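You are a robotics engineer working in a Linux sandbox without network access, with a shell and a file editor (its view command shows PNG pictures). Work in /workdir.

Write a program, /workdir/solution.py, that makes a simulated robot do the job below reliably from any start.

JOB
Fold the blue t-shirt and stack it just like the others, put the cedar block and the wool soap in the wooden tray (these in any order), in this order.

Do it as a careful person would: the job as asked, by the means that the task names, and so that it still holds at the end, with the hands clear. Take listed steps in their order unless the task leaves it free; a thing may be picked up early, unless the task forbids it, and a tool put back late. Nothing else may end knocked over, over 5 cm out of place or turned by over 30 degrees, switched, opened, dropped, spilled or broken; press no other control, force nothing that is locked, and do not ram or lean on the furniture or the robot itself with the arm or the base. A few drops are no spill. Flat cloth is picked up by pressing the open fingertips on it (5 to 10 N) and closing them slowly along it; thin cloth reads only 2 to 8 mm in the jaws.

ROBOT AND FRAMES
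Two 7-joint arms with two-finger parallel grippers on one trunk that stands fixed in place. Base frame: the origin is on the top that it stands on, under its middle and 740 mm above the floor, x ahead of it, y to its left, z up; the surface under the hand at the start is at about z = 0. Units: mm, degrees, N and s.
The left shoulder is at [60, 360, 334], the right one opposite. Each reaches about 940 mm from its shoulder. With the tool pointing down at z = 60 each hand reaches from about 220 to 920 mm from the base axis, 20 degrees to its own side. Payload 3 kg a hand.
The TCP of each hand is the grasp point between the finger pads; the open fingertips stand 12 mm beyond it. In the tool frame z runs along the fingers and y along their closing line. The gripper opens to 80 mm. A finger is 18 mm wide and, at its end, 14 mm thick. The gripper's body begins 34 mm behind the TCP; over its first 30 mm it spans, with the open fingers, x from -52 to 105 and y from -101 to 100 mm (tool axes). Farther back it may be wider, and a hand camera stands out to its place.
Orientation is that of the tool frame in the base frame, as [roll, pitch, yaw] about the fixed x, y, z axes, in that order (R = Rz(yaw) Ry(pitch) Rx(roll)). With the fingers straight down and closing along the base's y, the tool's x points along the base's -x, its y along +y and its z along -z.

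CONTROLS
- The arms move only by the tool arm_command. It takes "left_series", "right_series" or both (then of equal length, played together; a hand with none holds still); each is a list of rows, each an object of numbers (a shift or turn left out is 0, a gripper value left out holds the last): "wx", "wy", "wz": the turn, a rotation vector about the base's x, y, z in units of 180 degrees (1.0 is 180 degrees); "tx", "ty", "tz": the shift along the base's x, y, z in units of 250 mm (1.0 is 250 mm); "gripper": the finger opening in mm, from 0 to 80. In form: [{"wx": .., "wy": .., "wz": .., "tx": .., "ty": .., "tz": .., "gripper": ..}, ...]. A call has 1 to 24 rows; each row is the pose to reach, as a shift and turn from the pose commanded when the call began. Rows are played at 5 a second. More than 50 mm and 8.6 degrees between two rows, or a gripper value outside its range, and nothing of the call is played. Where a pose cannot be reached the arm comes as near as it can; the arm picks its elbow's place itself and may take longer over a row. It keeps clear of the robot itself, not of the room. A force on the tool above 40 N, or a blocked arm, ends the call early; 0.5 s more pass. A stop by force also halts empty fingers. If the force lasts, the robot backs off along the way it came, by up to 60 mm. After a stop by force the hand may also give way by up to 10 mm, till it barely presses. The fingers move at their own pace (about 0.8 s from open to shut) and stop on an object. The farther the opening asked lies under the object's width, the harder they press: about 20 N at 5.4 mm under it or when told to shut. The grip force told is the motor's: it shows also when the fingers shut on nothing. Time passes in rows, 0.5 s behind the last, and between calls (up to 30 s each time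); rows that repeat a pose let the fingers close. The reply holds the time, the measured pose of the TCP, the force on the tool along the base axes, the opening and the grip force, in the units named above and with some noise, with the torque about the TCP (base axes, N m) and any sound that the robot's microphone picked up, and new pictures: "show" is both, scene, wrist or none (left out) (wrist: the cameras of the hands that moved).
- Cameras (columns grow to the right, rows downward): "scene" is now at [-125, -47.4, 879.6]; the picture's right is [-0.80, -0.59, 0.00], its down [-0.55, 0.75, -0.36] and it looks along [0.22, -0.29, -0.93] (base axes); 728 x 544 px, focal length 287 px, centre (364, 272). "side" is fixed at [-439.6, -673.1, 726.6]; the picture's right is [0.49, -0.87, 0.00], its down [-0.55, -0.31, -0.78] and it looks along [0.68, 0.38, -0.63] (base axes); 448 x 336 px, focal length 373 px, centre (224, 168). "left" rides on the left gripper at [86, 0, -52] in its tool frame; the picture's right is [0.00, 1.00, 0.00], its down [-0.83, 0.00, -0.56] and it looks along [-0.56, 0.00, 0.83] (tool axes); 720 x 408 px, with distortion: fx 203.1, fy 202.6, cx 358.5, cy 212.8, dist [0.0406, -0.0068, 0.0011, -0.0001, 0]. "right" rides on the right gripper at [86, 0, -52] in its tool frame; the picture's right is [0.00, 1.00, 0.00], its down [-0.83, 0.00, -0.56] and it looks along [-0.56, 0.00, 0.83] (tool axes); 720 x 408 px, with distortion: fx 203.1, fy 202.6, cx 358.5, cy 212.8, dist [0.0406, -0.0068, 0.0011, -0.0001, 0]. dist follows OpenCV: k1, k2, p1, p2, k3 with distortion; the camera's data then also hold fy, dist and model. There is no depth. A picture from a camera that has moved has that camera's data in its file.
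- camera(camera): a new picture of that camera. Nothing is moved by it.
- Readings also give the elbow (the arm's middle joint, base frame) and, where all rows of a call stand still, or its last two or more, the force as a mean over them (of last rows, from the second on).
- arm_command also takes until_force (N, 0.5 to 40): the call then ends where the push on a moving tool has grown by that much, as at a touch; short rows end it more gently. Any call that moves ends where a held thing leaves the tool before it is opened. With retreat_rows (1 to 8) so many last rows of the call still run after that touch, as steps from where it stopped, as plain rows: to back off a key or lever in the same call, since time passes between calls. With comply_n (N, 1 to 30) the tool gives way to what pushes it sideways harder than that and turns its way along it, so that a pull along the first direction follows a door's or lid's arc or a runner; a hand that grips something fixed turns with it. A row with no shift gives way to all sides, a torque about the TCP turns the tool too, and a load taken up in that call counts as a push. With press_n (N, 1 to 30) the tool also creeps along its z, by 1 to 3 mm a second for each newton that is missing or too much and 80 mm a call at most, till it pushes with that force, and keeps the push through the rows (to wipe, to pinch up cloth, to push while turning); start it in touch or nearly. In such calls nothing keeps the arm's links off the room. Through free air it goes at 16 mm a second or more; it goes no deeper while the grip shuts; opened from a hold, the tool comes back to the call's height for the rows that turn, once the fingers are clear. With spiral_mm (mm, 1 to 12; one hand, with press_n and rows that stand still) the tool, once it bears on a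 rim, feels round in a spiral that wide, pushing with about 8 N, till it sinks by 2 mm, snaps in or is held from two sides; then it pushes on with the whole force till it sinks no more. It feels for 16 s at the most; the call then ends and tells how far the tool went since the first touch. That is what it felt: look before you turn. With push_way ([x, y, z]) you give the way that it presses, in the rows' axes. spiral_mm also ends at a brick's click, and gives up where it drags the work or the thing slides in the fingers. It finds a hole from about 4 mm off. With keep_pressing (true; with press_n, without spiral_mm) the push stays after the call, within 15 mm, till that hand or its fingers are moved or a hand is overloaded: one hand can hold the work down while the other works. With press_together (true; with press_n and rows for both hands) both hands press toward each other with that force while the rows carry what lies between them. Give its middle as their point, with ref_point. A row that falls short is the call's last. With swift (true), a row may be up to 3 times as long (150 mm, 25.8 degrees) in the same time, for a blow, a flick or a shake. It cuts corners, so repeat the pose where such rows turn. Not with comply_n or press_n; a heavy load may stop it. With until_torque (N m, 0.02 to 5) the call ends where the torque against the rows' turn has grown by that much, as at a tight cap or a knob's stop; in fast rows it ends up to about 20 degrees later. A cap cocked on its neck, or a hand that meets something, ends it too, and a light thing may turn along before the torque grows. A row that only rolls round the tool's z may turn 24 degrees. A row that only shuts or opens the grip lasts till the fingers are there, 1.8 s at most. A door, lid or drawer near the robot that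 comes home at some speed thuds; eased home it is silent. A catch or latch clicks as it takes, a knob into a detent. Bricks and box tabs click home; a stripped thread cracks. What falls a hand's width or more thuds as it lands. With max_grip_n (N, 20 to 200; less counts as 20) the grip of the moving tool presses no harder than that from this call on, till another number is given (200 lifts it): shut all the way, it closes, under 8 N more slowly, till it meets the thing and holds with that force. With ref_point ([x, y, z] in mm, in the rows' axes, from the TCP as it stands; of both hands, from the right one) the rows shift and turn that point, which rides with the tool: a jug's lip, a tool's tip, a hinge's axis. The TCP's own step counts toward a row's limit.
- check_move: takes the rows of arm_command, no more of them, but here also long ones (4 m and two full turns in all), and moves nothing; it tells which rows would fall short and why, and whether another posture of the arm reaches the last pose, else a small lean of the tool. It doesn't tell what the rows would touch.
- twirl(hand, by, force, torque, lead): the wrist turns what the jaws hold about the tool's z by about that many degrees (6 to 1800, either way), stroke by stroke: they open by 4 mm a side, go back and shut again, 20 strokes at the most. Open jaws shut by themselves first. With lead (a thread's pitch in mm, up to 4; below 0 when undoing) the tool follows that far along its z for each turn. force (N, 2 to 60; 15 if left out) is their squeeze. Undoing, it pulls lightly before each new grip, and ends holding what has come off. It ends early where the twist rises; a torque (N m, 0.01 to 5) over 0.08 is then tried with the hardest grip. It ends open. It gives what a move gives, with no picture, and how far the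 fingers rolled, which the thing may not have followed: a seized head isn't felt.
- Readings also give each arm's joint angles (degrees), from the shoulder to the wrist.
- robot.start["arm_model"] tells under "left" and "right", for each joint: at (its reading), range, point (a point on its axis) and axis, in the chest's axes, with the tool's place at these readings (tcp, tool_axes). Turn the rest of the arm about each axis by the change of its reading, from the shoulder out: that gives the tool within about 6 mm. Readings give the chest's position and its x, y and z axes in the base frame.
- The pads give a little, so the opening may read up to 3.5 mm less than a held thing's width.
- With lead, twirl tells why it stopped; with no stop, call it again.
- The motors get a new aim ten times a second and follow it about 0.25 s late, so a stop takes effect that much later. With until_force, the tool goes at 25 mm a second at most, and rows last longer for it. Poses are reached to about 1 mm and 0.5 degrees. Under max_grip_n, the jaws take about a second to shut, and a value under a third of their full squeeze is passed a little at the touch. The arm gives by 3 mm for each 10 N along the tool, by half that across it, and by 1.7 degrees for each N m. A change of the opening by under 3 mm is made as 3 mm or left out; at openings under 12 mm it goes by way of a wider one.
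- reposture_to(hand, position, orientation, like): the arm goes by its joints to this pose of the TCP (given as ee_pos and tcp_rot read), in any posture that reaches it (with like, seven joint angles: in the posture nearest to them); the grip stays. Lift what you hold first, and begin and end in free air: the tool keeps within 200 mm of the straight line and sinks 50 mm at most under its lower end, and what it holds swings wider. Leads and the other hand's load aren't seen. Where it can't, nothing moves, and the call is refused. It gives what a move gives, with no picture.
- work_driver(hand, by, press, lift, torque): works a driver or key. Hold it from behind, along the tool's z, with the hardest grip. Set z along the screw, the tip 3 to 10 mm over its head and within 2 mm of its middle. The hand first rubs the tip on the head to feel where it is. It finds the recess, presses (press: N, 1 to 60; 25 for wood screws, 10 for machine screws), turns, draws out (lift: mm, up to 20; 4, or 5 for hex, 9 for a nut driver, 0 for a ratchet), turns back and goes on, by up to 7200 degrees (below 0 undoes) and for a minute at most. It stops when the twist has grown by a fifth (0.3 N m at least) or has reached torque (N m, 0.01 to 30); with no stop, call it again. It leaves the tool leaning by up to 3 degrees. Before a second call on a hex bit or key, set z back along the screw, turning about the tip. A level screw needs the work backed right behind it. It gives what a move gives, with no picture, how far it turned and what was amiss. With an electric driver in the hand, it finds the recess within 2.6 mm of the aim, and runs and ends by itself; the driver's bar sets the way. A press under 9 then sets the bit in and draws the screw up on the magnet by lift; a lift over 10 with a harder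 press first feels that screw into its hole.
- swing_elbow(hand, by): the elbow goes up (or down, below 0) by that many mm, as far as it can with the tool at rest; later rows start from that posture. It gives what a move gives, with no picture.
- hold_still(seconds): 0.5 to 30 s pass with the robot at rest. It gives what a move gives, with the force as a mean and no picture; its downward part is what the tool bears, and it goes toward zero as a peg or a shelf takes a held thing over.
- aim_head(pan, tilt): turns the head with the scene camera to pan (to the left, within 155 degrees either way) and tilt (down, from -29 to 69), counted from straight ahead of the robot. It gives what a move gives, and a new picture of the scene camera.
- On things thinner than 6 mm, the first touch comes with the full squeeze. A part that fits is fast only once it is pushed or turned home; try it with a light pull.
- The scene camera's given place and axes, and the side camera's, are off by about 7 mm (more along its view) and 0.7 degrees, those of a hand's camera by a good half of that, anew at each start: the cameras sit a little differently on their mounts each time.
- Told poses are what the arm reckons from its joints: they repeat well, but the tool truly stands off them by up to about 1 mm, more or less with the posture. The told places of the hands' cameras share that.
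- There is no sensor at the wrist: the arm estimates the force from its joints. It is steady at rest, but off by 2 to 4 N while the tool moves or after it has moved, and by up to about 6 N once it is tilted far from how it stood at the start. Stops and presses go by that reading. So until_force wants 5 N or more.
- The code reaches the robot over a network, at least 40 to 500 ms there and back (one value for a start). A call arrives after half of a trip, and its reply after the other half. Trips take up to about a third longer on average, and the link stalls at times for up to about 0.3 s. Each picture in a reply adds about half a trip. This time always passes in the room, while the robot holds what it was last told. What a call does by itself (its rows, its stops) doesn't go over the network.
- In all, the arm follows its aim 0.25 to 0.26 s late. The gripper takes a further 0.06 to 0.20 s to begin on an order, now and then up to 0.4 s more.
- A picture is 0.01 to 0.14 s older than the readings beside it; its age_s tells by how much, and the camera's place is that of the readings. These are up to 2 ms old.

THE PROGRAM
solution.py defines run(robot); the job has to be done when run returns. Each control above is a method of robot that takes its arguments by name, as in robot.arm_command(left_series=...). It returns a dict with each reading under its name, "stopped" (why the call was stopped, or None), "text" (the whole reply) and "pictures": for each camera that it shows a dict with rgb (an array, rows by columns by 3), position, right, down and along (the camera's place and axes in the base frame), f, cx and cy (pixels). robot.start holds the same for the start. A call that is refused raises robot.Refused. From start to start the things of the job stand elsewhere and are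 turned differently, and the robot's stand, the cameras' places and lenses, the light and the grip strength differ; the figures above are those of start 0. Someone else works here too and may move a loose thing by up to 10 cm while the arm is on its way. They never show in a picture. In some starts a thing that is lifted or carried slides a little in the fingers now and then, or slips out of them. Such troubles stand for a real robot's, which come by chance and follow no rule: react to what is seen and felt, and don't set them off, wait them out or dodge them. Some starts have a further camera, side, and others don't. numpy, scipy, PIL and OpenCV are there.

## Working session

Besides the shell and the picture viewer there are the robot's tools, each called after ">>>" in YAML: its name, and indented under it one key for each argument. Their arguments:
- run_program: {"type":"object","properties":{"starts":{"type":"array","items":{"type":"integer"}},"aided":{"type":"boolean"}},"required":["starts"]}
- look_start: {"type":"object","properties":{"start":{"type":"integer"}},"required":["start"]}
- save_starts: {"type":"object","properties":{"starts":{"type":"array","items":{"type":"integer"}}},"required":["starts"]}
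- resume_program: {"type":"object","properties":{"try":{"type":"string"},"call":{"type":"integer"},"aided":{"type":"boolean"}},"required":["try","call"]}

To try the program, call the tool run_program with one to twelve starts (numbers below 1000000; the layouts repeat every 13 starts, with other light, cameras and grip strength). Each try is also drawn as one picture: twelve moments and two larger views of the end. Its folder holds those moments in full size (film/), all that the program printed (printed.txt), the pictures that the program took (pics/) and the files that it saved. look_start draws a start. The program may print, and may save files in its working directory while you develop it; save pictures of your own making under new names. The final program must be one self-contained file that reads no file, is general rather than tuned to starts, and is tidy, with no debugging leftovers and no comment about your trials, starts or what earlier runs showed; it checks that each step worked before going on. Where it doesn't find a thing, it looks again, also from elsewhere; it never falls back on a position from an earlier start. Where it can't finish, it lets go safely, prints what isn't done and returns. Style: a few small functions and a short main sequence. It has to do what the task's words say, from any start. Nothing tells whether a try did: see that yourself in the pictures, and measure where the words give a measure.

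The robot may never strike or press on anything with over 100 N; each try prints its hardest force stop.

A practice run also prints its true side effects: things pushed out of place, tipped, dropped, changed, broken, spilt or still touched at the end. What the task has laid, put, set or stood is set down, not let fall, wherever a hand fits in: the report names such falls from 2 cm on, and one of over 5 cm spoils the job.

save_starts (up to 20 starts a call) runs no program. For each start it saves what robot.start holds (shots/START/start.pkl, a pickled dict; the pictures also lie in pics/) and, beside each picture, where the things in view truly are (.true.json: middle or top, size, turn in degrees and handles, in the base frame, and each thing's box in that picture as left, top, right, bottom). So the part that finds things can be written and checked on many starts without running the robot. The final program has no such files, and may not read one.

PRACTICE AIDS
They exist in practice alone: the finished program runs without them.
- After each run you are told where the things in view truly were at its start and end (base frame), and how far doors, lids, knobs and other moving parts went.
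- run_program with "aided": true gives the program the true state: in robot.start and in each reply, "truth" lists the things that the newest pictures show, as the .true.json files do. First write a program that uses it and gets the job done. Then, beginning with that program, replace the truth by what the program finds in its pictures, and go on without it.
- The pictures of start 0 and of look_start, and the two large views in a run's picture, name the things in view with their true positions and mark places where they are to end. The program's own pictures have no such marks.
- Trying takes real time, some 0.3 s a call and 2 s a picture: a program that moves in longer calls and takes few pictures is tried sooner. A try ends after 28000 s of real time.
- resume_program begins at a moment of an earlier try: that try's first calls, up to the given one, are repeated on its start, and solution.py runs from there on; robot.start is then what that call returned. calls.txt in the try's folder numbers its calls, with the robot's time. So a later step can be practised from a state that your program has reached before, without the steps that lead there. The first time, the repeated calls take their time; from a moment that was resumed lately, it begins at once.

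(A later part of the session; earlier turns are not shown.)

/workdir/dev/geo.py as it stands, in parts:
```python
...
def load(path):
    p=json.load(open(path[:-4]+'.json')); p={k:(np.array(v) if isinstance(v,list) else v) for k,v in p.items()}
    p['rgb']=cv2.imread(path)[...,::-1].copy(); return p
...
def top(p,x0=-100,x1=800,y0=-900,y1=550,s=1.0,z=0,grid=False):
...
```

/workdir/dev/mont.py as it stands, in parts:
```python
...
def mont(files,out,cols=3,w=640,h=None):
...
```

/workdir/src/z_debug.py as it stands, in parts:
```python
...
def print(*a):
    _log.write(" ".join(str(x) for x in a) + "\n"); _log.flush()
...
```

```bash
cd /workdir; grep -h "FIT\|TROUB\|Trouble\|Error" runs/015*/log.txt; python3 dev/looks.py '015*' 3 7
```

```text
FIT 495.5000392541692 0.826183821444485 [160.  15.] [-178.5  375.2] 2020.0
FIT 446.5030510213803 0.8438510770077765 [226.4 317.4] [-221.7  308.1] 7624.0
FIT 286.90202724474955 0.8749674469747388 [160.  50.] [-160.    74.5] 0.0
TROUBLE the shirt slipped out
FIT 401.6014076010812 0.836272040302267 [ 45.6 444.4] [-24.5   0. ] 2108.0
TROUBLE a move was cut short: stopped in row 18 (left hand): the arm was blocked (arm near the other arm); the commanded pose is now the measured one
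FIT 481.9019459530281 0.5211504462938209 [160.   0.] [-140.  398.] 1072.0
FIT 396.70088872560285 0.798314014752371 [0. 0.] [-55.1 441.4] 1028.0
TROUBLE a move was cut short: stopped in row 1 (left hand): the arm was blocked (hand on something outside); the commanded pose is now the measured one
FIT 510.2016978225081 0.8003694678091345 [160.   0.] [-178.5  375.2] 1200.0
FIT 388.5000993788697 0.8602716468590832 [226.4 317.4] [-221.7  308.1] 9752.0
FIT 288.3004796555903 0.8944400387699357 [160.  85.] [-160.    39.5] 0.0
FIT 515.5020585417964 0.7979560671913544 [199.6 362.7] [-160.    0.] 1556.0
FIT 457.0002653927065 0.7743241520020403 [238. 340.] [-221.7  308.1] 7620.0
FIT 305.3015659216221 0.8874594473654771 [160.  50.] [-160.    39.5] 0.0
```

View /workdir/pics/t.png

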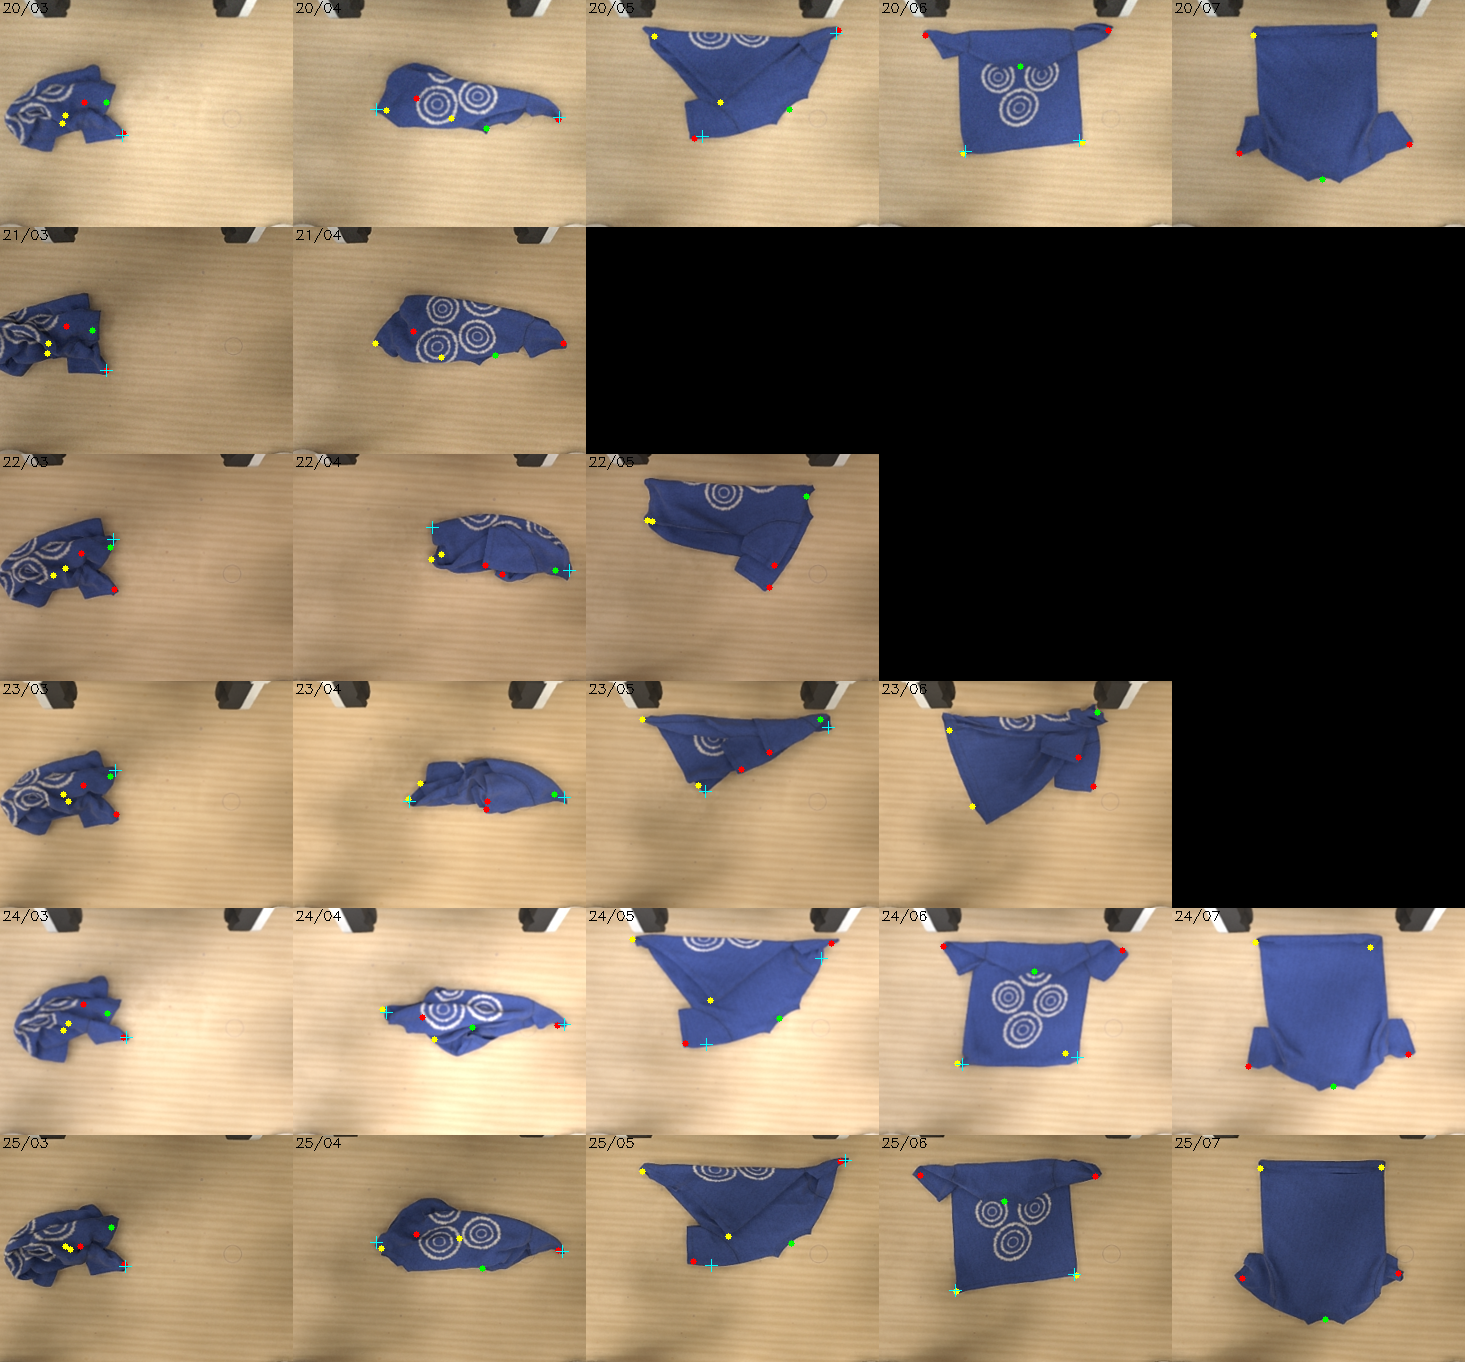

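```bash
cd /workdir && for s in 20 25; do grep -B2 -A1 "SHORT" runs/015_start$s/log.txt | grep -v "as was asked" | grep -B2 -A1 SHORT | cut -c1-330; echo; done; tail -9 runs/015_start21/log.txt | cut -c1-250; echo; tail -4 runs/015_start22/log.txt | cut -c1-350; echo; tail -6 runs/015_start23/log.txt | cut -c1-350; echo; grep -A9 "SPREAD" runs/015_start24/log.txt | cut -c1-150 | grep -v SHORT | head -32
```

```text
LOOK 4 left [560, 0, 400] [([[416, 165, 2], [380, -5, 11], [418, -323, 11], [448, 68, 1]], [386, -146, 2], 38.0, 0.43)]
SPREAD [array([424., 168.]), array([ 412., -326.])]
   70  ('l', [428, 144, 49], 45.8, [0, -2, 0]) ('r', [422, -303, 48], 46.4, [2, 2, 1]) 
   71  ('l', [429, 144, 15], 45.9, [-2, -2, 6]) ('r', [422, -304, 14], 46.4, [0, 1, 1]) 
   77  ('l', [429, 144, 15], 5.7, [-2, -1, 5]) ('r', [423, -304, 14], 3.9, [1, 1, 2]) 
   80  ('l', [399, 217, 379], 5.3, [-1, 0, -2]) ('r', [400, -217, 380], 3.9, [0, 2, -1]) 
   83 SHORT(stopped in row 2 (left hand): the held thing left the tool; the commanded pose is now the ; want [[400, 280, 380], [400, -280, 380]]) ('l', [399, 280, 379], 0.0, [0, -1, -1], [10, -38, 2, 147, 2, 70, -78]) ('r', [400, -280, 380], 3.9, [1,
   85  ('l', [310, 273, 380], 0.0, [0, 0, -1]) ('r', [310, -273, 380], 3.9, [0, 2, -1]) 
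TROUBLE the shirt slipped out

FIT 401.6014076010812 0.836272040302267 [ 45.6 444.4] [-24.5   0. ] 2108.0
SPREAD [array([ 438., -142.]), array([368., -86.])]
   108 SHORT(stopped in row 18 (left hand): the arm was blocked (arm near the other arm); the commanded; want [[391, -83, 49], [448, -127, 49]]) ('l', [396, -15, 145], 45.8, [-1, 0, 0], [17, 12, 30, 136, -11, 34, 22]) ('r', [446, -169, 146], 45.8, [1, 0, -2], [21, 0, 5, 151, 0, 29, -99]) 
TROUBLE a move was cut short: stopped in row 18 (left hand): the arm was blocked (arm near the other arm); the commanded pose is now the measured one

   132  ('l', [560, 0, 401], 79.5, [2, 0, 0]) 
LOOK 6 left [560, 0, 400] [([[394, 136, 2], [592, 198, 5], [520, -139, 8], [447, -177, 2]], [638, -188, 21], 41.0, 0.57)]
FIT 396.70088872560285 0.798314014752371 [0. 0.] [-55.1 441.4] 1028.0
SPREAD [array([354., 100.]), array([412., 140.])]
   136 SHORT(stopped in row 1 (left hand): the arm was blocked (hand on something outside); the command; want [[420, 124, 49], [377, 95, 49]]) ('l', [573, 30, 402], 79.5, [1, 0, 2], [28, 32, -3, 61, 19, 115, 30]) ('r', [431, -480, 300], 18.5, [-2, 0, 0], [-16, -26, -2, 150, -1, 56, -17]) 
TROUBLE a move was cut short: stopped in row 1 (left hand): the arm was blocked (hand on something outside); the commanded pose is now the measured one

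SPREAD [array([448., 138.]), array([ 418., -326.])]
   72  ('l', [444, 116, 49], 45.5, [-1, 0, 2]) ('r', [431, -305, 49], 45.9, [0, 2, 2]) 
   74  ('l', [445, 117, 15], 45.5, [0, 0, 3]) ('r', [430, -306, 13], 45.9, [0, 1, 2]) 
   76  ('l', [445, 118, 15], 5.5, [0, 0, 3]) ('r', [430, -306, 14], 3.7, [1, 1, 2]) 
   79  ('l', [400, 204, 380], 5.5, [-1, 0, -1]) ('r', [400, -204, 380], 3.7, [0, 1, 0]) 
   84  ('l', [310, 256, 378], 5.5, [1, -3, 0]) ('r', [310, -256, 379], 3.7, [2, 4, 0]) 
   88  ('l', [611, 256, 20], 5.5, [-4, -4, 1]) ('r', [611, -255, 20], 3.7, [-2, 4, 2]) 
   91  ('l', [640, 256, 129], 18.5, [0, 0, 0]) ('r', [640, -256, 129], 17.8, [0, -2, 0]) 
   92  ('r', [640, -256, 169], 17.8, [0, 0, 0]) 
--
SPREAD [array([364.,  66.]), array([ 590., -232.])]
   105  ('l', [382, 68, 48], 45.9, [-1, 0, 0]) ('r', [596, -214, 50], 45.9, [0, 1, 1]) 
   107  ('l', [382, 68, 15], 45.5, [-2, 0, 1]) ('r', [597, -214, 17], 45.5, [-2, 1, 9]) 
   109  ('l', [382, 68, 15], 3.3, [-1, 1, 3]) ('r', [597, -214, 17], 3.3, [0, 0, 7]) 
   112  ('l', [399, 170, 379], 3.3, [0, 0, -2]) ('r', [400, -170, 380], 3.3, [2, 1, 2]) 
   117  ('l', [311, 194, 380], 3.3, [2, 0, 0]) ('r', [310, -195, 380], 3.3, [1, 2, 0]) 
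   121  ('l', [610, 194, 21], 3.3, [-3, -2, 0]) ('r', [610, -194, 21], 3.3, [0, 1, 2]) 
   124  ('l', [640, 195, 130], 17.4, [-1, -1, 0]) ('r', [640, -195, 130], 18.1, [2, 0, 0]) 
   125  ('r', [640, -196, 170], 18.1, [0, 0, 0]) 
--
SPREAD [array([314., 164.]), array([ 332., -136.])]
   137  ('l', [332, 145, 48], 45.9, [0, 2, 0]) ('r', [343, -117, 49], 46.2, [0, 0, 2]) 
   139  ('l', [331, 145, 15], 45.9, [0, 1, 3]) ('r', [344, -117, 15], 46.2, [-2, 0, 6]) 
   144  ('l', [332, 144, 15], 7.4, [0, 3, 4]) ('r', [344, -117, 15], 8.1, [2, 0, 5]) 
   148  ('l', [400, 124, 495], 4.8, [0, -2, 0]) ('r', [400, -124, 494], 4.8, [0, 1, 0]) 
   153  ('l', [196, 145, 495], 4.8, [0, -3, 1]) ('r', [196, -146, 495], 4.8, [0, 2, 1]) 
   158  ('l', [610, 145, 21], 4.8, [-2, 0, 1]) ('r', [610, -145, 21], 4.8, [0, 1, 2]) 
   160  ('l', [640, 145, 130], 18.1, [-1, -2, 0]) ('r', [640, -146, 130], 17.8, [1, 0, 0]) 
   162  ('r', [640, -145, 170], 17.8, [0, 1, 1]) 
```

```bash
cd /workdir && for s in 20 25; do grep -A1 "SHORT" runs/015_start$s/log.txt | cut -c1-40,130-400; cat runs/015_start$s/printed.txt | head; grep -v "arm_command$\|camera$\|reposture_to$" runs/015_start$s/calls.txt; done; python3 - <<'E'
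import re
for s in (20,25):
    for l in open(f'/workdir/runs/015_start{s}/log.txt'):
        for m in re.finditer(r"\[(-?\d+), (-?\d+), (-?\d+)\]\)",l):
            if max(abs(int(v)) for v in m.groups())>9 and l.startswith('   '): print(s,l.strip()[:150]); break
E
```

```text
   92 SHORT(stopped in row 2 (left hand)00, -280, 380]]) ('l', [400, 254, 380], 5.4, [2, -2, -1], [12, -37, 5, 146, 3, 71, -76]) ('r', [400, -255, 380], 4.3, [-1, 3, -1], [15, -36, 2, 146, 1, 71, -74]) 
   94  ('l', [310, 248, 380], 5.4, [1, -
--
   128 SHORT(stopped in row 2 (right han400, -280, 380]]) ('l', [400, 230, 380], 3.8, [0, -5, 1], [27, -35, -5, 145, -3, 70, -66]) ('r', [400, -230, 379], 5.1, [-1, 5, -1], [7, -36, 12, 145, 7, 70, -76]) 
   130  ('l', [310, 224, 379], 3.8, [1, 
--
   160 SHORT(stopped in row 1 (left hand400, -280, 495]]) ('l', [400, 151, 494], 4.6, [0, -4, -1], [44, -29, -10, 124, -5, 85, -54]) ('r', [400, -150, 495], 4.1, [-1, 4, -1], [19, -29, 10, 123, 5, 85, -63]) 
   163  ('l', [196, 144, 495], 4.6, [1, 
1 1.9 s aim_head
   77 SHORT(stopped in row 2 (left hand)00, -280, 380]]) ('l', [400, 265, 380], 4.0, [0, -6, 1], [12, -37, 3, 146, 2, 71, -77]) ('r', [400, -265, 379], 5.0, [0, 6, -2], [15, -37, 0, 146, 0, 71, -75]) 
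   79  ('l', [310, 258, 380], 4.0, [0, -
--
   108 SHORT(stopped in row 2 (left hand400, -280, 380]]) ('l', [399, 235, 379], 3.2, [0, -6, 0], [28, -36, -7, 145, -4, 70, -66]) ('r', [399, -236, 378], 3.6, [0, 5, -1], [6, -36, 12, 145, 7, 71, -77]) 
   109  ('l', [311, 230, 380], 3.2, [0, 
--
   138 SHORT(stopped in row 2 (right han400, -280, 495]]) ('l', [400, 160, 494], 3.6, [0, -7, 0], [52, -31, -16, 124, -8, 86, -52]) ('r', [400, -159, 495], 3.6, [1, 5, -1], [18, -30, 10, 124, 5, 86, -65]) 
   140  ('l', [195, 153, 496], 3.6, [0, 
1 1.6 s aim_head
```

```bash
cd /workdir && python3 - <<'E'
import sys; sys.path.insert(0,'dev')
from geo import *; from mont import mont
ims=[]
for f in ('runs/012_start9/pics/121_right.png','shots/1/pics/000_right.png','shots/4/pics/000_right.png'):
    ims.append(top(load(f),-100,450,-900,-380,1.0,22,grid=True)[...,::-1].copy())
mont(ims,'pics/t.png',3,520,550)
E
```

```text
(no output)
```

View /workdir/pics/t.png

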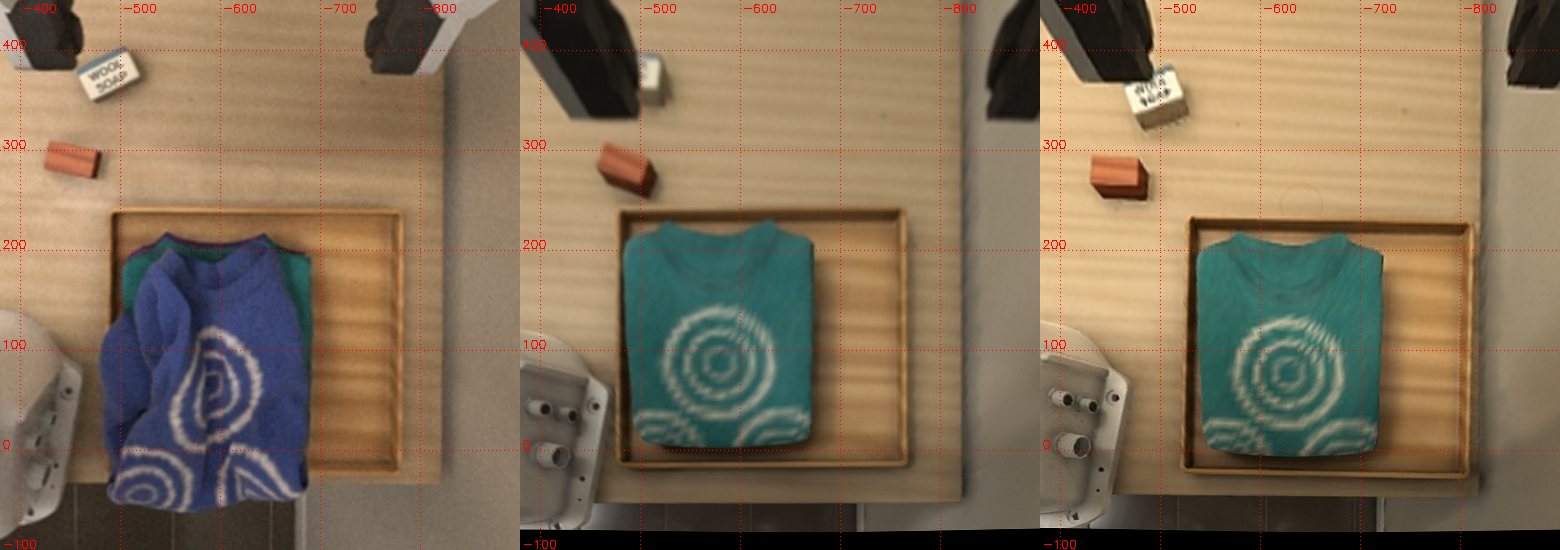

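```bash
cd /workdir; ls; ls src dev runs | head -100; cat dev/build.sh; cat src/a_core.py
```

```text
__pycache__
dev
pics
runs
shots
solution.py
src
start0
dev:
base.py
build.sh
e1.py
e2.py
geo.py
kin.py
looks.py
mont.py
tv.py

runs:
002_start1
003_start5
004_start5
005_start5
005_start9
006_start2
006_start5
006_start9
007_start1
007_start2
007_start5
008_start2
008_start5
008_start7
008_start9
009_start9
010_start9
011_start9
012_start9
013_start9
014_start20
014_start21
014_start22
014_start23
014_start24
014_start25
014_start26
014_start27
014_start28
014_start29
014_start30
014_start31
015_start20
015_start21
015_start22
015_start23
015_start24
015_start25

src:
a_core.py
b_unfold.py
x_try1.py
z_debug.py
#!/bin/bash
cd /workdir && cat src/[a-w]_*.py src/$1.py src/z_debug.py > solution.py && python3 -m py_compile solution.py
"""Folds the blue t-shirt, stacks it on the pile, then puts the block and the soap in the tray."""
import math

import cv2
import numpy as np
from scipy.spatial.transform import Rotation

HANDS = ("left", "right")
SIDE = {"left": 1, "right": -1}
HOME_JOINTS = [-15, -25, 0, 150, 0, 55, -15]
TABLE = (-50, 740, -830, 560)       # x and y limits of the table top
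X_MAX = 643                         # farthest TCP at which the gripper's body clears the back wall
PINCH_Z = 14                        # TCP height at which the fingertips press on flat cloth
CAMERA_LEAN = -34                   # lean of the tool at which its camera looks straight down


class Trouble(Exception):
    """A step did not work."""


# ---------------------------------------------------------------- geometry

def unit(vector):
    return np.asarray(vector, float) / max(np.linalg.norm(vector), 1e-9)


def heading(vector):
    return math.degrees(math.atan2(vector[1], vector[0]))


def toward(degrees):
    return np.array([math.cos(math.radians(degrees)), math.sin(math.radians(degrees))])


def across(vector):
    return np.array([-vector[1], vector[0]])


def nearest_turn(yaw, wanted, period=180):
    return wanted + (yaw - wanted + period / 2) % period - period / 2


def down(yaw=0.0, lean=0.0, roll=0.0):
    """Fingers down, closing across `yaw`; they lean toward `yaw`, and roll to its left."""
    return Rotation.from_euler("ZXY", [yaw, roll, 180 - lean], degrees=True)


# ---------------------------------------------------------------- arms

class Arms:
    """Moves the hands through poses given in the base frame."""

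    def __init__(self, robot):
        self.robot = robot
        self.reading = robot.start
        self.aim = {hand: self.pose(hand) for hand in HANDS}

    def pose(self, hand):
        turn = Rotation.from_euler("xyz", self.reading[hand + "_tcp_rot"], degrees=True)
        return np.array(self.reading[hand + "_ee_pos"], float), turn

    def at(self, hand):
        return self.aim[hand][0].copy()

    def width(self, hand):
        return self.reading[hand + "_grip_width"]

    def row(self, hand, place, turn, grip):
        shift = (np.asarray(place, float) - self.aim[hand][0]) / 250
        spin = (turn * self.aim[hand][1].inv()).as_rotvec() / math.pi
        row = dict(zip(("tx", "ty", "tz", "wx", "wy", "wz"), map(float, [*shift, *spin])))
        return row if grip is None else dict(row, gripper=float(grip))

    def play(self, paths, **options):
        """Plays equally long lists of (place, turn, grip); tells whether they ran to their end."""
        for first in range(0, len(next(iter(paths.values()))), 24):
            parts = {hand: path[first:first + 24] for hand, path in paths.items()}
            series = {hand + "_series": [self.row(hand, *pose) for pose in part]
                      for hand, part in parts.items()}
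            self.reading = self.robot.arm_command(**series, **options)
            arrived = not self.reading["stopped"]
            for hand, part in parts.items():
                place, turn = self.pose(hand)
                arrived &= bool(np.linalg.norm(place - part[-1][0]) < 10
                                and (turn * part[-1][1].inv()).magnitude() < 0.08)
            for hand, part in parts.items():
                self.aim[hand] = (np.array(part[-1][0], float), part[-1][1]) if arrived else self.pose(hand)
            if not arrived:
                return False
        return True

    def move(self, ways, step=45, **options):
        """Goes straight from waypoint to waypoint; each is (place[, turn[, grip]])."""
        paths = {hand: [] for hand in ways}
        now = {hand: self.aim[hand] for hand in ways}
        for goals in zip(*ways.values()):
            legs = {}
            for hand, goal in zip(ways, goals):
                place, turn, grip = (*goal, None, None)[:3]
                turn = now[hand][1] if turn is None else turn
                legs[hand] = (np.asarray(place, float) - now[hand][0],
                              (turn * now[hand][1].inv()).as_rotvec(), grip)
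            count = max(max(np.linalg.norm(shift) / step, np.linalg.norm(spin) / 0.14)
                        for shift, spin, _ in legs.values())
            count = max(1, math.ceil(count))
            for hand, (shift, spin, grip) in legs.items():
                place, turn = now[hand]
                paths[hand] += [(place + shift * part, Rotation.from_rotvec(spin * part) * turn, grip)
                                for part in np.arange(1, count + 1) / count]
                now[hand] = paths[hand][-1][:2]
        return self.play(paths, **options)

    def go(self, ways, step=45, **options):
        if not self.move(ways, step, **options):
            raise Trouble("a move was cut short: %s" % (self.reading["stopped"] or "out of reach"))

    def grip(self, hands, opening):
        self.move({hand: [(self.at(hand), None, opening)] for hand in hands})

    def park(self, *hands):
        """Raises the hands and brings each to its own side in an easy posture."""
        low = [hand for hand in hands if self.at(hand)[2] < 150]
        if low:
            self.move({hand: [([*self.at(hand)[:2], 170],)] for hand in low})
        for hand in hands:
            self.reading = self.robot.reposture_to(hand=hand, position=[430, 480 * SIDE[hand], 300],
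                                                   orientation=[180, 0, 180], like=HOME_JOINTS)
            self.aim[hand] = self.pose(hand)

    def look(self, hand, place):
        """A picture straight down from the hand's camera."""
        self.go({hand: [(place, down(0, CAMERA_LEAN), 80)]})
        return self.robot.camera(camera=hand)["pictures"][hand]


# ---------------------------------------------------------------- seeing

def project(picture, points):
    offset = points - picture["position"]
    depth = np.maximum(offset @ picture["along"], 1e-3)
    x, y = offset @ picture["right"] / depth, offset @ picture["down"] / depth
    k1, k2, p1, p2, k3 = picture.get("dist", [0] * 5)
    r2 = np.minimum(x * x + y * y, 6)
    scale = 1 + k1 * r2 + k2 * r2 ** 2 + k3 * r2 ** 3
    u = x * scale + 2 * p1 * x * y + p2 * (r2 + 2 * x * x)
    v = y * scale + p1 * (r2 + 2 * y * y) + 2 * p2 * x * y
    return u * picture["f"] + picture["cx"], v * picture.get("fy", picture["f"]) + picture["cy"]


def disc(radius):
    return cv2.getStructuringElement(cv2.MORPH_ELLIPSE, (2 * int(radius) + 1,) * 2)


class View:
    """A picture laid onto the level plane at height z, its colours relative to the table's."""

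    def __init__(self, picture, z, area=TABLE, cell=2.0):
        self.cell, self.origin = cell, np.array([area[0], area[2]], float)
        x, y = np.meshgrid(np.arange(area[0], area[1], cell), np.arange(area[2], area[3], cell),
                           indexing="ij")
        self.xy = np.dstack([x, y])
        u, v = project(picture, np.dstack([x, y, np.full_like(x, z)]))
        raw = cv2.GaussianBlur(picture["rgb"].astype(np.float32), (0, 0), 0.7)
        pixels = raw[::4, ::4].reshape(-1, 3)
        red, green, blue = pixels.T
        wood = np.median(pixels[(red > 1.35 * blue) & (green > 1.15 * blue) & (red > 90)], axis=0)
        self.rgb = cv2.remap(raw, u.astype(np.float32), v.astype(np.float32), cv2.INTER_LINEAR) / wood
        self.red, self.green, self.blue = np.moveaxis(self.rgb + 0.02, 2, 0)

    def pixels(self, points):
        return np.round((np.asarray(points) - self.origin) / self.cell)[..., ::-1].astype(np.int32)

    def draw(self, *outlines):
        mask = np.zeros(self.red.shape, np.uint8)
        for outline in outlines:
            cv2.fillPoly(mask, [self.pixels(outline)], 1)
        return mask > 0

    def patch(self, mask, least):
        """The outline of the largest patch in the mask, or None if that is under `least` mm2."""
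        contours, _ = cv2.findContours(mask.astype(np.uint8), cv2.RETR_EXTERNAL, cv2.CHAIN_APPROX_NONE)
        largest = max(contours, key=cv2.contourArea, default=None)
        if largest is None or cv2.contourArea(largest) * self.cell ** 2 < least:
            return None
        return largest[:, 0, ::-1] * self.cell + self.origin

    def is_blue(self):
        return (self.blue > 1.6 * self.green) & (self.blue > 2 * self.red) & (self.green > 0.95 * self.red)

    def is_white(self):
        return (self.blue > 1.27 * self.red) & (self.green > 0.75) & (self.green < 1.6 * self.red)

    def with_print(self, cloth):
        """The cloth together with the white print on it."""
        cloth = cv2.morphologyEx(cloth.astype(np.uint8), cv2.MORPH_OPEN, disc(1))
        return (cloth > 0) | (cv2.morphologyEx(cloth, cv2.MORPH_CLOSE, disc(16 / self.cell)) > 0) & (
            self.blue > 1.27 * self.red)


class Shirt:
    """The blue shirt as seen from above."""

    def __init__(self, view, outline):
        self.view, self.outline = view, outline
        self.mask = view.draw(outline)
        self.points = view.xy[self.mask]
        self.centre = self.points.mean(axis=0)
        inner = cv2.erode(self.mask.astype(np.uint8), disc(6 / view.cell)) > 0
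        self.print_area = (inner & view.is_white()).sum() * view.cell ** 2

    def farthest_from(self, point):
        return self.outline[np.argmax(np.linalg.norm(self.outline - point, axis=1))]

    def inside(self, tip, radius=42):
        """A spot to pinch, a little way in from a tip of the outline."""
        return self.points[np.linalg.norm(self.points - tip, axis=1) < radius].mean(axis=0)


def shirt_in(picture, z=5):
    view = View(picture, z)
    outline = view.patch(view.with_print(view.is_blue()), 8000)
    return None if outline is None else Shirt(view, outline)
```

```bash
cd /workdir; cat src/b_unfold.py; cat src/x_try1.py; cat src/z_debug.py
```

```text
# ---------------------------------------------------------------- opening the shirt out

# Half of a t-shirt's outline as (across, up from the hem): hem, armpit, sleeve, shoulder, collar.
HALF_SHIRT = np.array([(0, 0), (160, 0), (160, 262), (196, 258), (238, 340), (140, 398), (48, 445), (0, 432)], float)
SHIRT = np.vstack([HALF_SHIRT, HALF_SHIRT[-2:0:-1] * (-1, 1)])


def see_shirt(arms, x=560, y=0):
    for place in ([x, y, 400], [380, 0, 450], [450, 200, 450]):
        shirt = shirt_in(arms.look("left", place))
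        if shirt:
            return shirt
    raise Trouble("the blue shirt is not in sight")


def holding(arms, hands):
    return all(arms.width(hand) > 0.6 for hand in hands)


def pinch(arms, spots, opening=46, heights=(PINCH_Z,)):
    """Presses the open fingertips on the cloth and shuts them; spots: hand -> (place, turn)."""
    arms.go({hand: [([*xy, heights[0] + 110], turn, opening), ([*xy, heights[0] + 35],)]
             for hand, (xy, turn) in spots.items()})
    for z in heights:
        arms.move({hand: [([*xy, z], None, opening)] * 2 for hand, (xy, _) in spots.items()}, step=14)
        arms.grip(spots, 0)
        if holding(arms, spots):
            return
        arms.move({hand: [(arms.at(hand) + [0, 0, 10], None, opening)] * 4 for hand in spots})
    raise Trouble("the fingers shut on nothing")


def let_go(arms, hands, way, sweep=30):
    """Opens a little and draws the fingers off along `way`, which lays the pinched edge flat."""
    steps = ((3, 0, 14), (8, 0, 18), (sweep, 0, 18), (sweep, 110, 18))
    arms.move({hand: [(arms.at(hand) + [*(way * far), up], None, grip) for far, up, grip in steps]
               for hand in hands}, step=20)


def drag_out(arms, hand, spot, yaw, **how):
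    """Hangs the shirt from one spot and draws it out across the table; gives where that ends."""
    side = SIDE[hand]
    pinch(arms, {hand: (spot, down(nearest_turn(yaw, -30 * side)))}, **how)
    arms.go({hand: [([max(spot[0], 260), spot[1], 260],), ([420, -110 * side, 560], down())]})
    low = 12 + 4 * arms.width(hand)
    arms.go({hand: [([420, -110 * side, 480],), ([420, 240 * side, 60 + low],), ([420, 280 * side, low],)]})
    let_go(arms, [hand], np.array([0, side]))
    return np.array([420, 300 * side])


def abreast(middle, span, z, line=90, roll=0):
    """Poses of both hands on a line that runs from the right hand to the left one."""
    return {hand: ([*(middle + toward(line) * SIDE[hand] * span / 2), z],
                   down(line - 180 * (hand == "left"), 0, roll * SIDE[hand])) for hand in HANDS}


def together(*stages):
    return {hand: [stage[hand] for stage in stages] for hand in HANDS}


def spread(arms, one, other, drop):
    """Lifts the shirt by two spots, pulls it taut and lays it down away from the robot."""
    right, left = sorted((one, other), key=lambda spot: spot[1])
    middle, span, line = (left + right) / 2, np.linalg.norm(left - right), heading(left - right)
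    pinch(arms, {hand: (place[:2], turn) for hand, (place, turn) in abreast(middle, span, 0, line).items()})
    start, top = np.array([640 - drop, 0]), drop + 50
    span = min(span - 15, 440)
    arms.go(together(abreast(middle, span, 120, line), abreast(np.array([400, 0]), span, top)))
    arms.move(together(abreast(np.array([400, 0]), 560, top)), until_force=7)
    span = np.linalg.norm(arms.at("left") - arms.at("right")) - 14
    arms.go(together(abreast(np.array([400, 0]), span, top), abreast(start, span, top), abreast(start, span, top)))
    if not holding(arms, HANDS):
        raise Trouble("the shirt slipped out")
    end = np.array([610, 0])
    arms.go(together(abreast(start, span, drop), abreast(end - [45, 0], span, 65), abreast(end, span, 20)), step=35)
    let_go(arms, HANDS, np.array([1, 0]))
    return end + [20, 0], span


def fold_fit(shirt, middle, span):
    """Finds the line of a t-shirt along which it would lie folded like this, held at both ends."""
    ring = np.vstack([SHIRT, SHIRT[:1]])
    along = np.r_[0, np.cumsum(np.linalg.norm(np.diff(ring, axis=0), axis=1))]
    stops = np.union1d(along[:-1], np.arange(0, along[-1], 35))
    holds = np.c_[np.interp(stops, along, ring[:, 0]), np.interp(stops, along, ring[:, 1])]
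    behind = shirt.view.xy[..., 0] < middle[0] + 10
    best = (0, None, None, None)
    for a in holds[holds[:, 0] >= 0]:
        for b in holds[np.abs(np.linalg.norm(holds - a, axis=1) - span - 40) < 45]:
            u = unit(b - a)
            for sign in (1, -1):
                flat = (SHIRT - (a + b) / 2) @ np.c_[across(u), u * sign]
                mask = shirt.view.draw(middle + flat, middle + flat * (-1, 1)) & behind
                score = (mask & shirt.mask).sum() / (mask | shirt.mask).sum()
                if score > best[0]:
                    best = (score, middle + np.c_[-np.abs(flat[:, 0]), flat[:, 1]], a, b)
    return best


def tip_near(shirt, guess, outward):
    offset = shirt.outline - guess
    return shirt.outline[np.argmax(offset @ unit(outward) - (offset ** 2).sum(axis=1) / 160)]


def job(arms):
    arms.park("right", "left")
    shirt = see_shirt(arms, 330, -60)
    shirt = shirt_in(arms.look("left", [shirt.centre[0] + 60, shirt.centre[1], 330]), 30)
    end = drag_out(arms, "left", shirt.centre, -60, opening=70, heights=(72, 45, 16))
    shirt = see_shirt(arms)
    arms.park("left")
    tip = shirt.farthest_from(end)
    spot = shirt.inside(tip)
    NOTES.update(op="drag", pts=[tip])
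    end = drag_out(arms, "right", spot, heading(tip - spot))
    arms.park("right")
    shirt = see_shirt(arms)
    tip = shirt.farthest_from(end)
    tips, drop = [tip, shirt.farthest_from(tip)], 330
    for k in range(3):
        arms.park("left")
        print("SPREAD", tips)
        try:
            middle, span = spread(arms, shirt.inside(tips[0]), shirt.inside(tips[1]), drop)
        except Trouble as t:
            print("TROUBLE", t); return
        arms.park("right")
        NOTES.update(op="spread", pts=tips, middle=middle, span=span)
        shirt = see_shirt(arms)
        score, p, a, b = fold_fit(shirt, middle, span)
        print("FIT", span, score, a, b, shirt.print_area)
        if drop > 400: break
        hem = [tip_near(shirt, p[i], unit(p[i] - p[0]) + unit(p[i] - p[j])) for i, j in ((1, 2), (13, 12))]
        if min(a[1], b[1]) > 200 or max(a[1], b[1]) < 60:
            tips, drop = hem, 445
        else:
            tips, drop = [tip_near(shirt, p[i], p[i] - p[j]) for i, j in ((4, 2), (10, 12))], 330


def run(robot):
    arms = Arms(robot)
    robot.aim_head(pan=0, tilt=60)
    try:
        job(arms)
    except Exception:
        import traceback
        print(traceback.format_exc())


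# ---- development only
import pickle as _pickle
_log = open("log.txt", "w")
def print(*a):
    _log.write(" ".join(str(x) for x in a) + "\n"); _log.flush()
np.set_printoptions(precision=1, suppress=True, legacy="1.25")
_play, _look = Arms.play, Arms.look
_n = [0]
def _i(v): return np.round(v).astype(int).tolist()
def _dplay(self, paths, **options):
    ok = _play(self, paths, **options)
    r = self.reading
    print("   %.0f" % r["time"], "" if ok else "SHORT(%s; want %s)" % ((r["stopped"] or "")[:90], [_i(p[-1][0]) for p in paths.values()]),
          *[(h[0], _i(r[h + "_ee_pos"]), r[h + "_grip_width"], _i(r[h + "_ft_force"])) + (() if ok else (_i(r[h + "_joint angles"]),)) for h in paths],
          "" if ok else r["text"][:0])
    return ok
def _dlook(self, hand, place, *a, **k):
    keep = {}
    camera = self.robot.camera
    class R:
        def __getattr__(s, n): return getattr(robot, n)
        def camera(s, **kw):
            keep["r"] = camera(**kw); return keep["r"]
    robot = self.robot; self.robot = R()
    try: pic = _look(self, hand, place, *a, **k)
    finally: self.robot = robot
    t = keep["r"].get("truth")
    if isinstance(t, dict): t = t.get("things", t)
    _n[0] += 1
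    _pickle.dump(dict(pic=pic, truth=t, time=self.reading["time"], notes=dict(NOTES)), open("look%02d.pkl" % _n[0], "wb"))
    s = [x for x in (t or []) if "blue" in x["name"]]
    print("LOOK", _n[0], hand, place, [(_i(x["own_corners"]), _i(x["neck"]), x["top_z"], x["lies_open"]) for x in s])
    return pic
NOTES = {}
Arms.play, Arms.look = _dplay, _dlook
```

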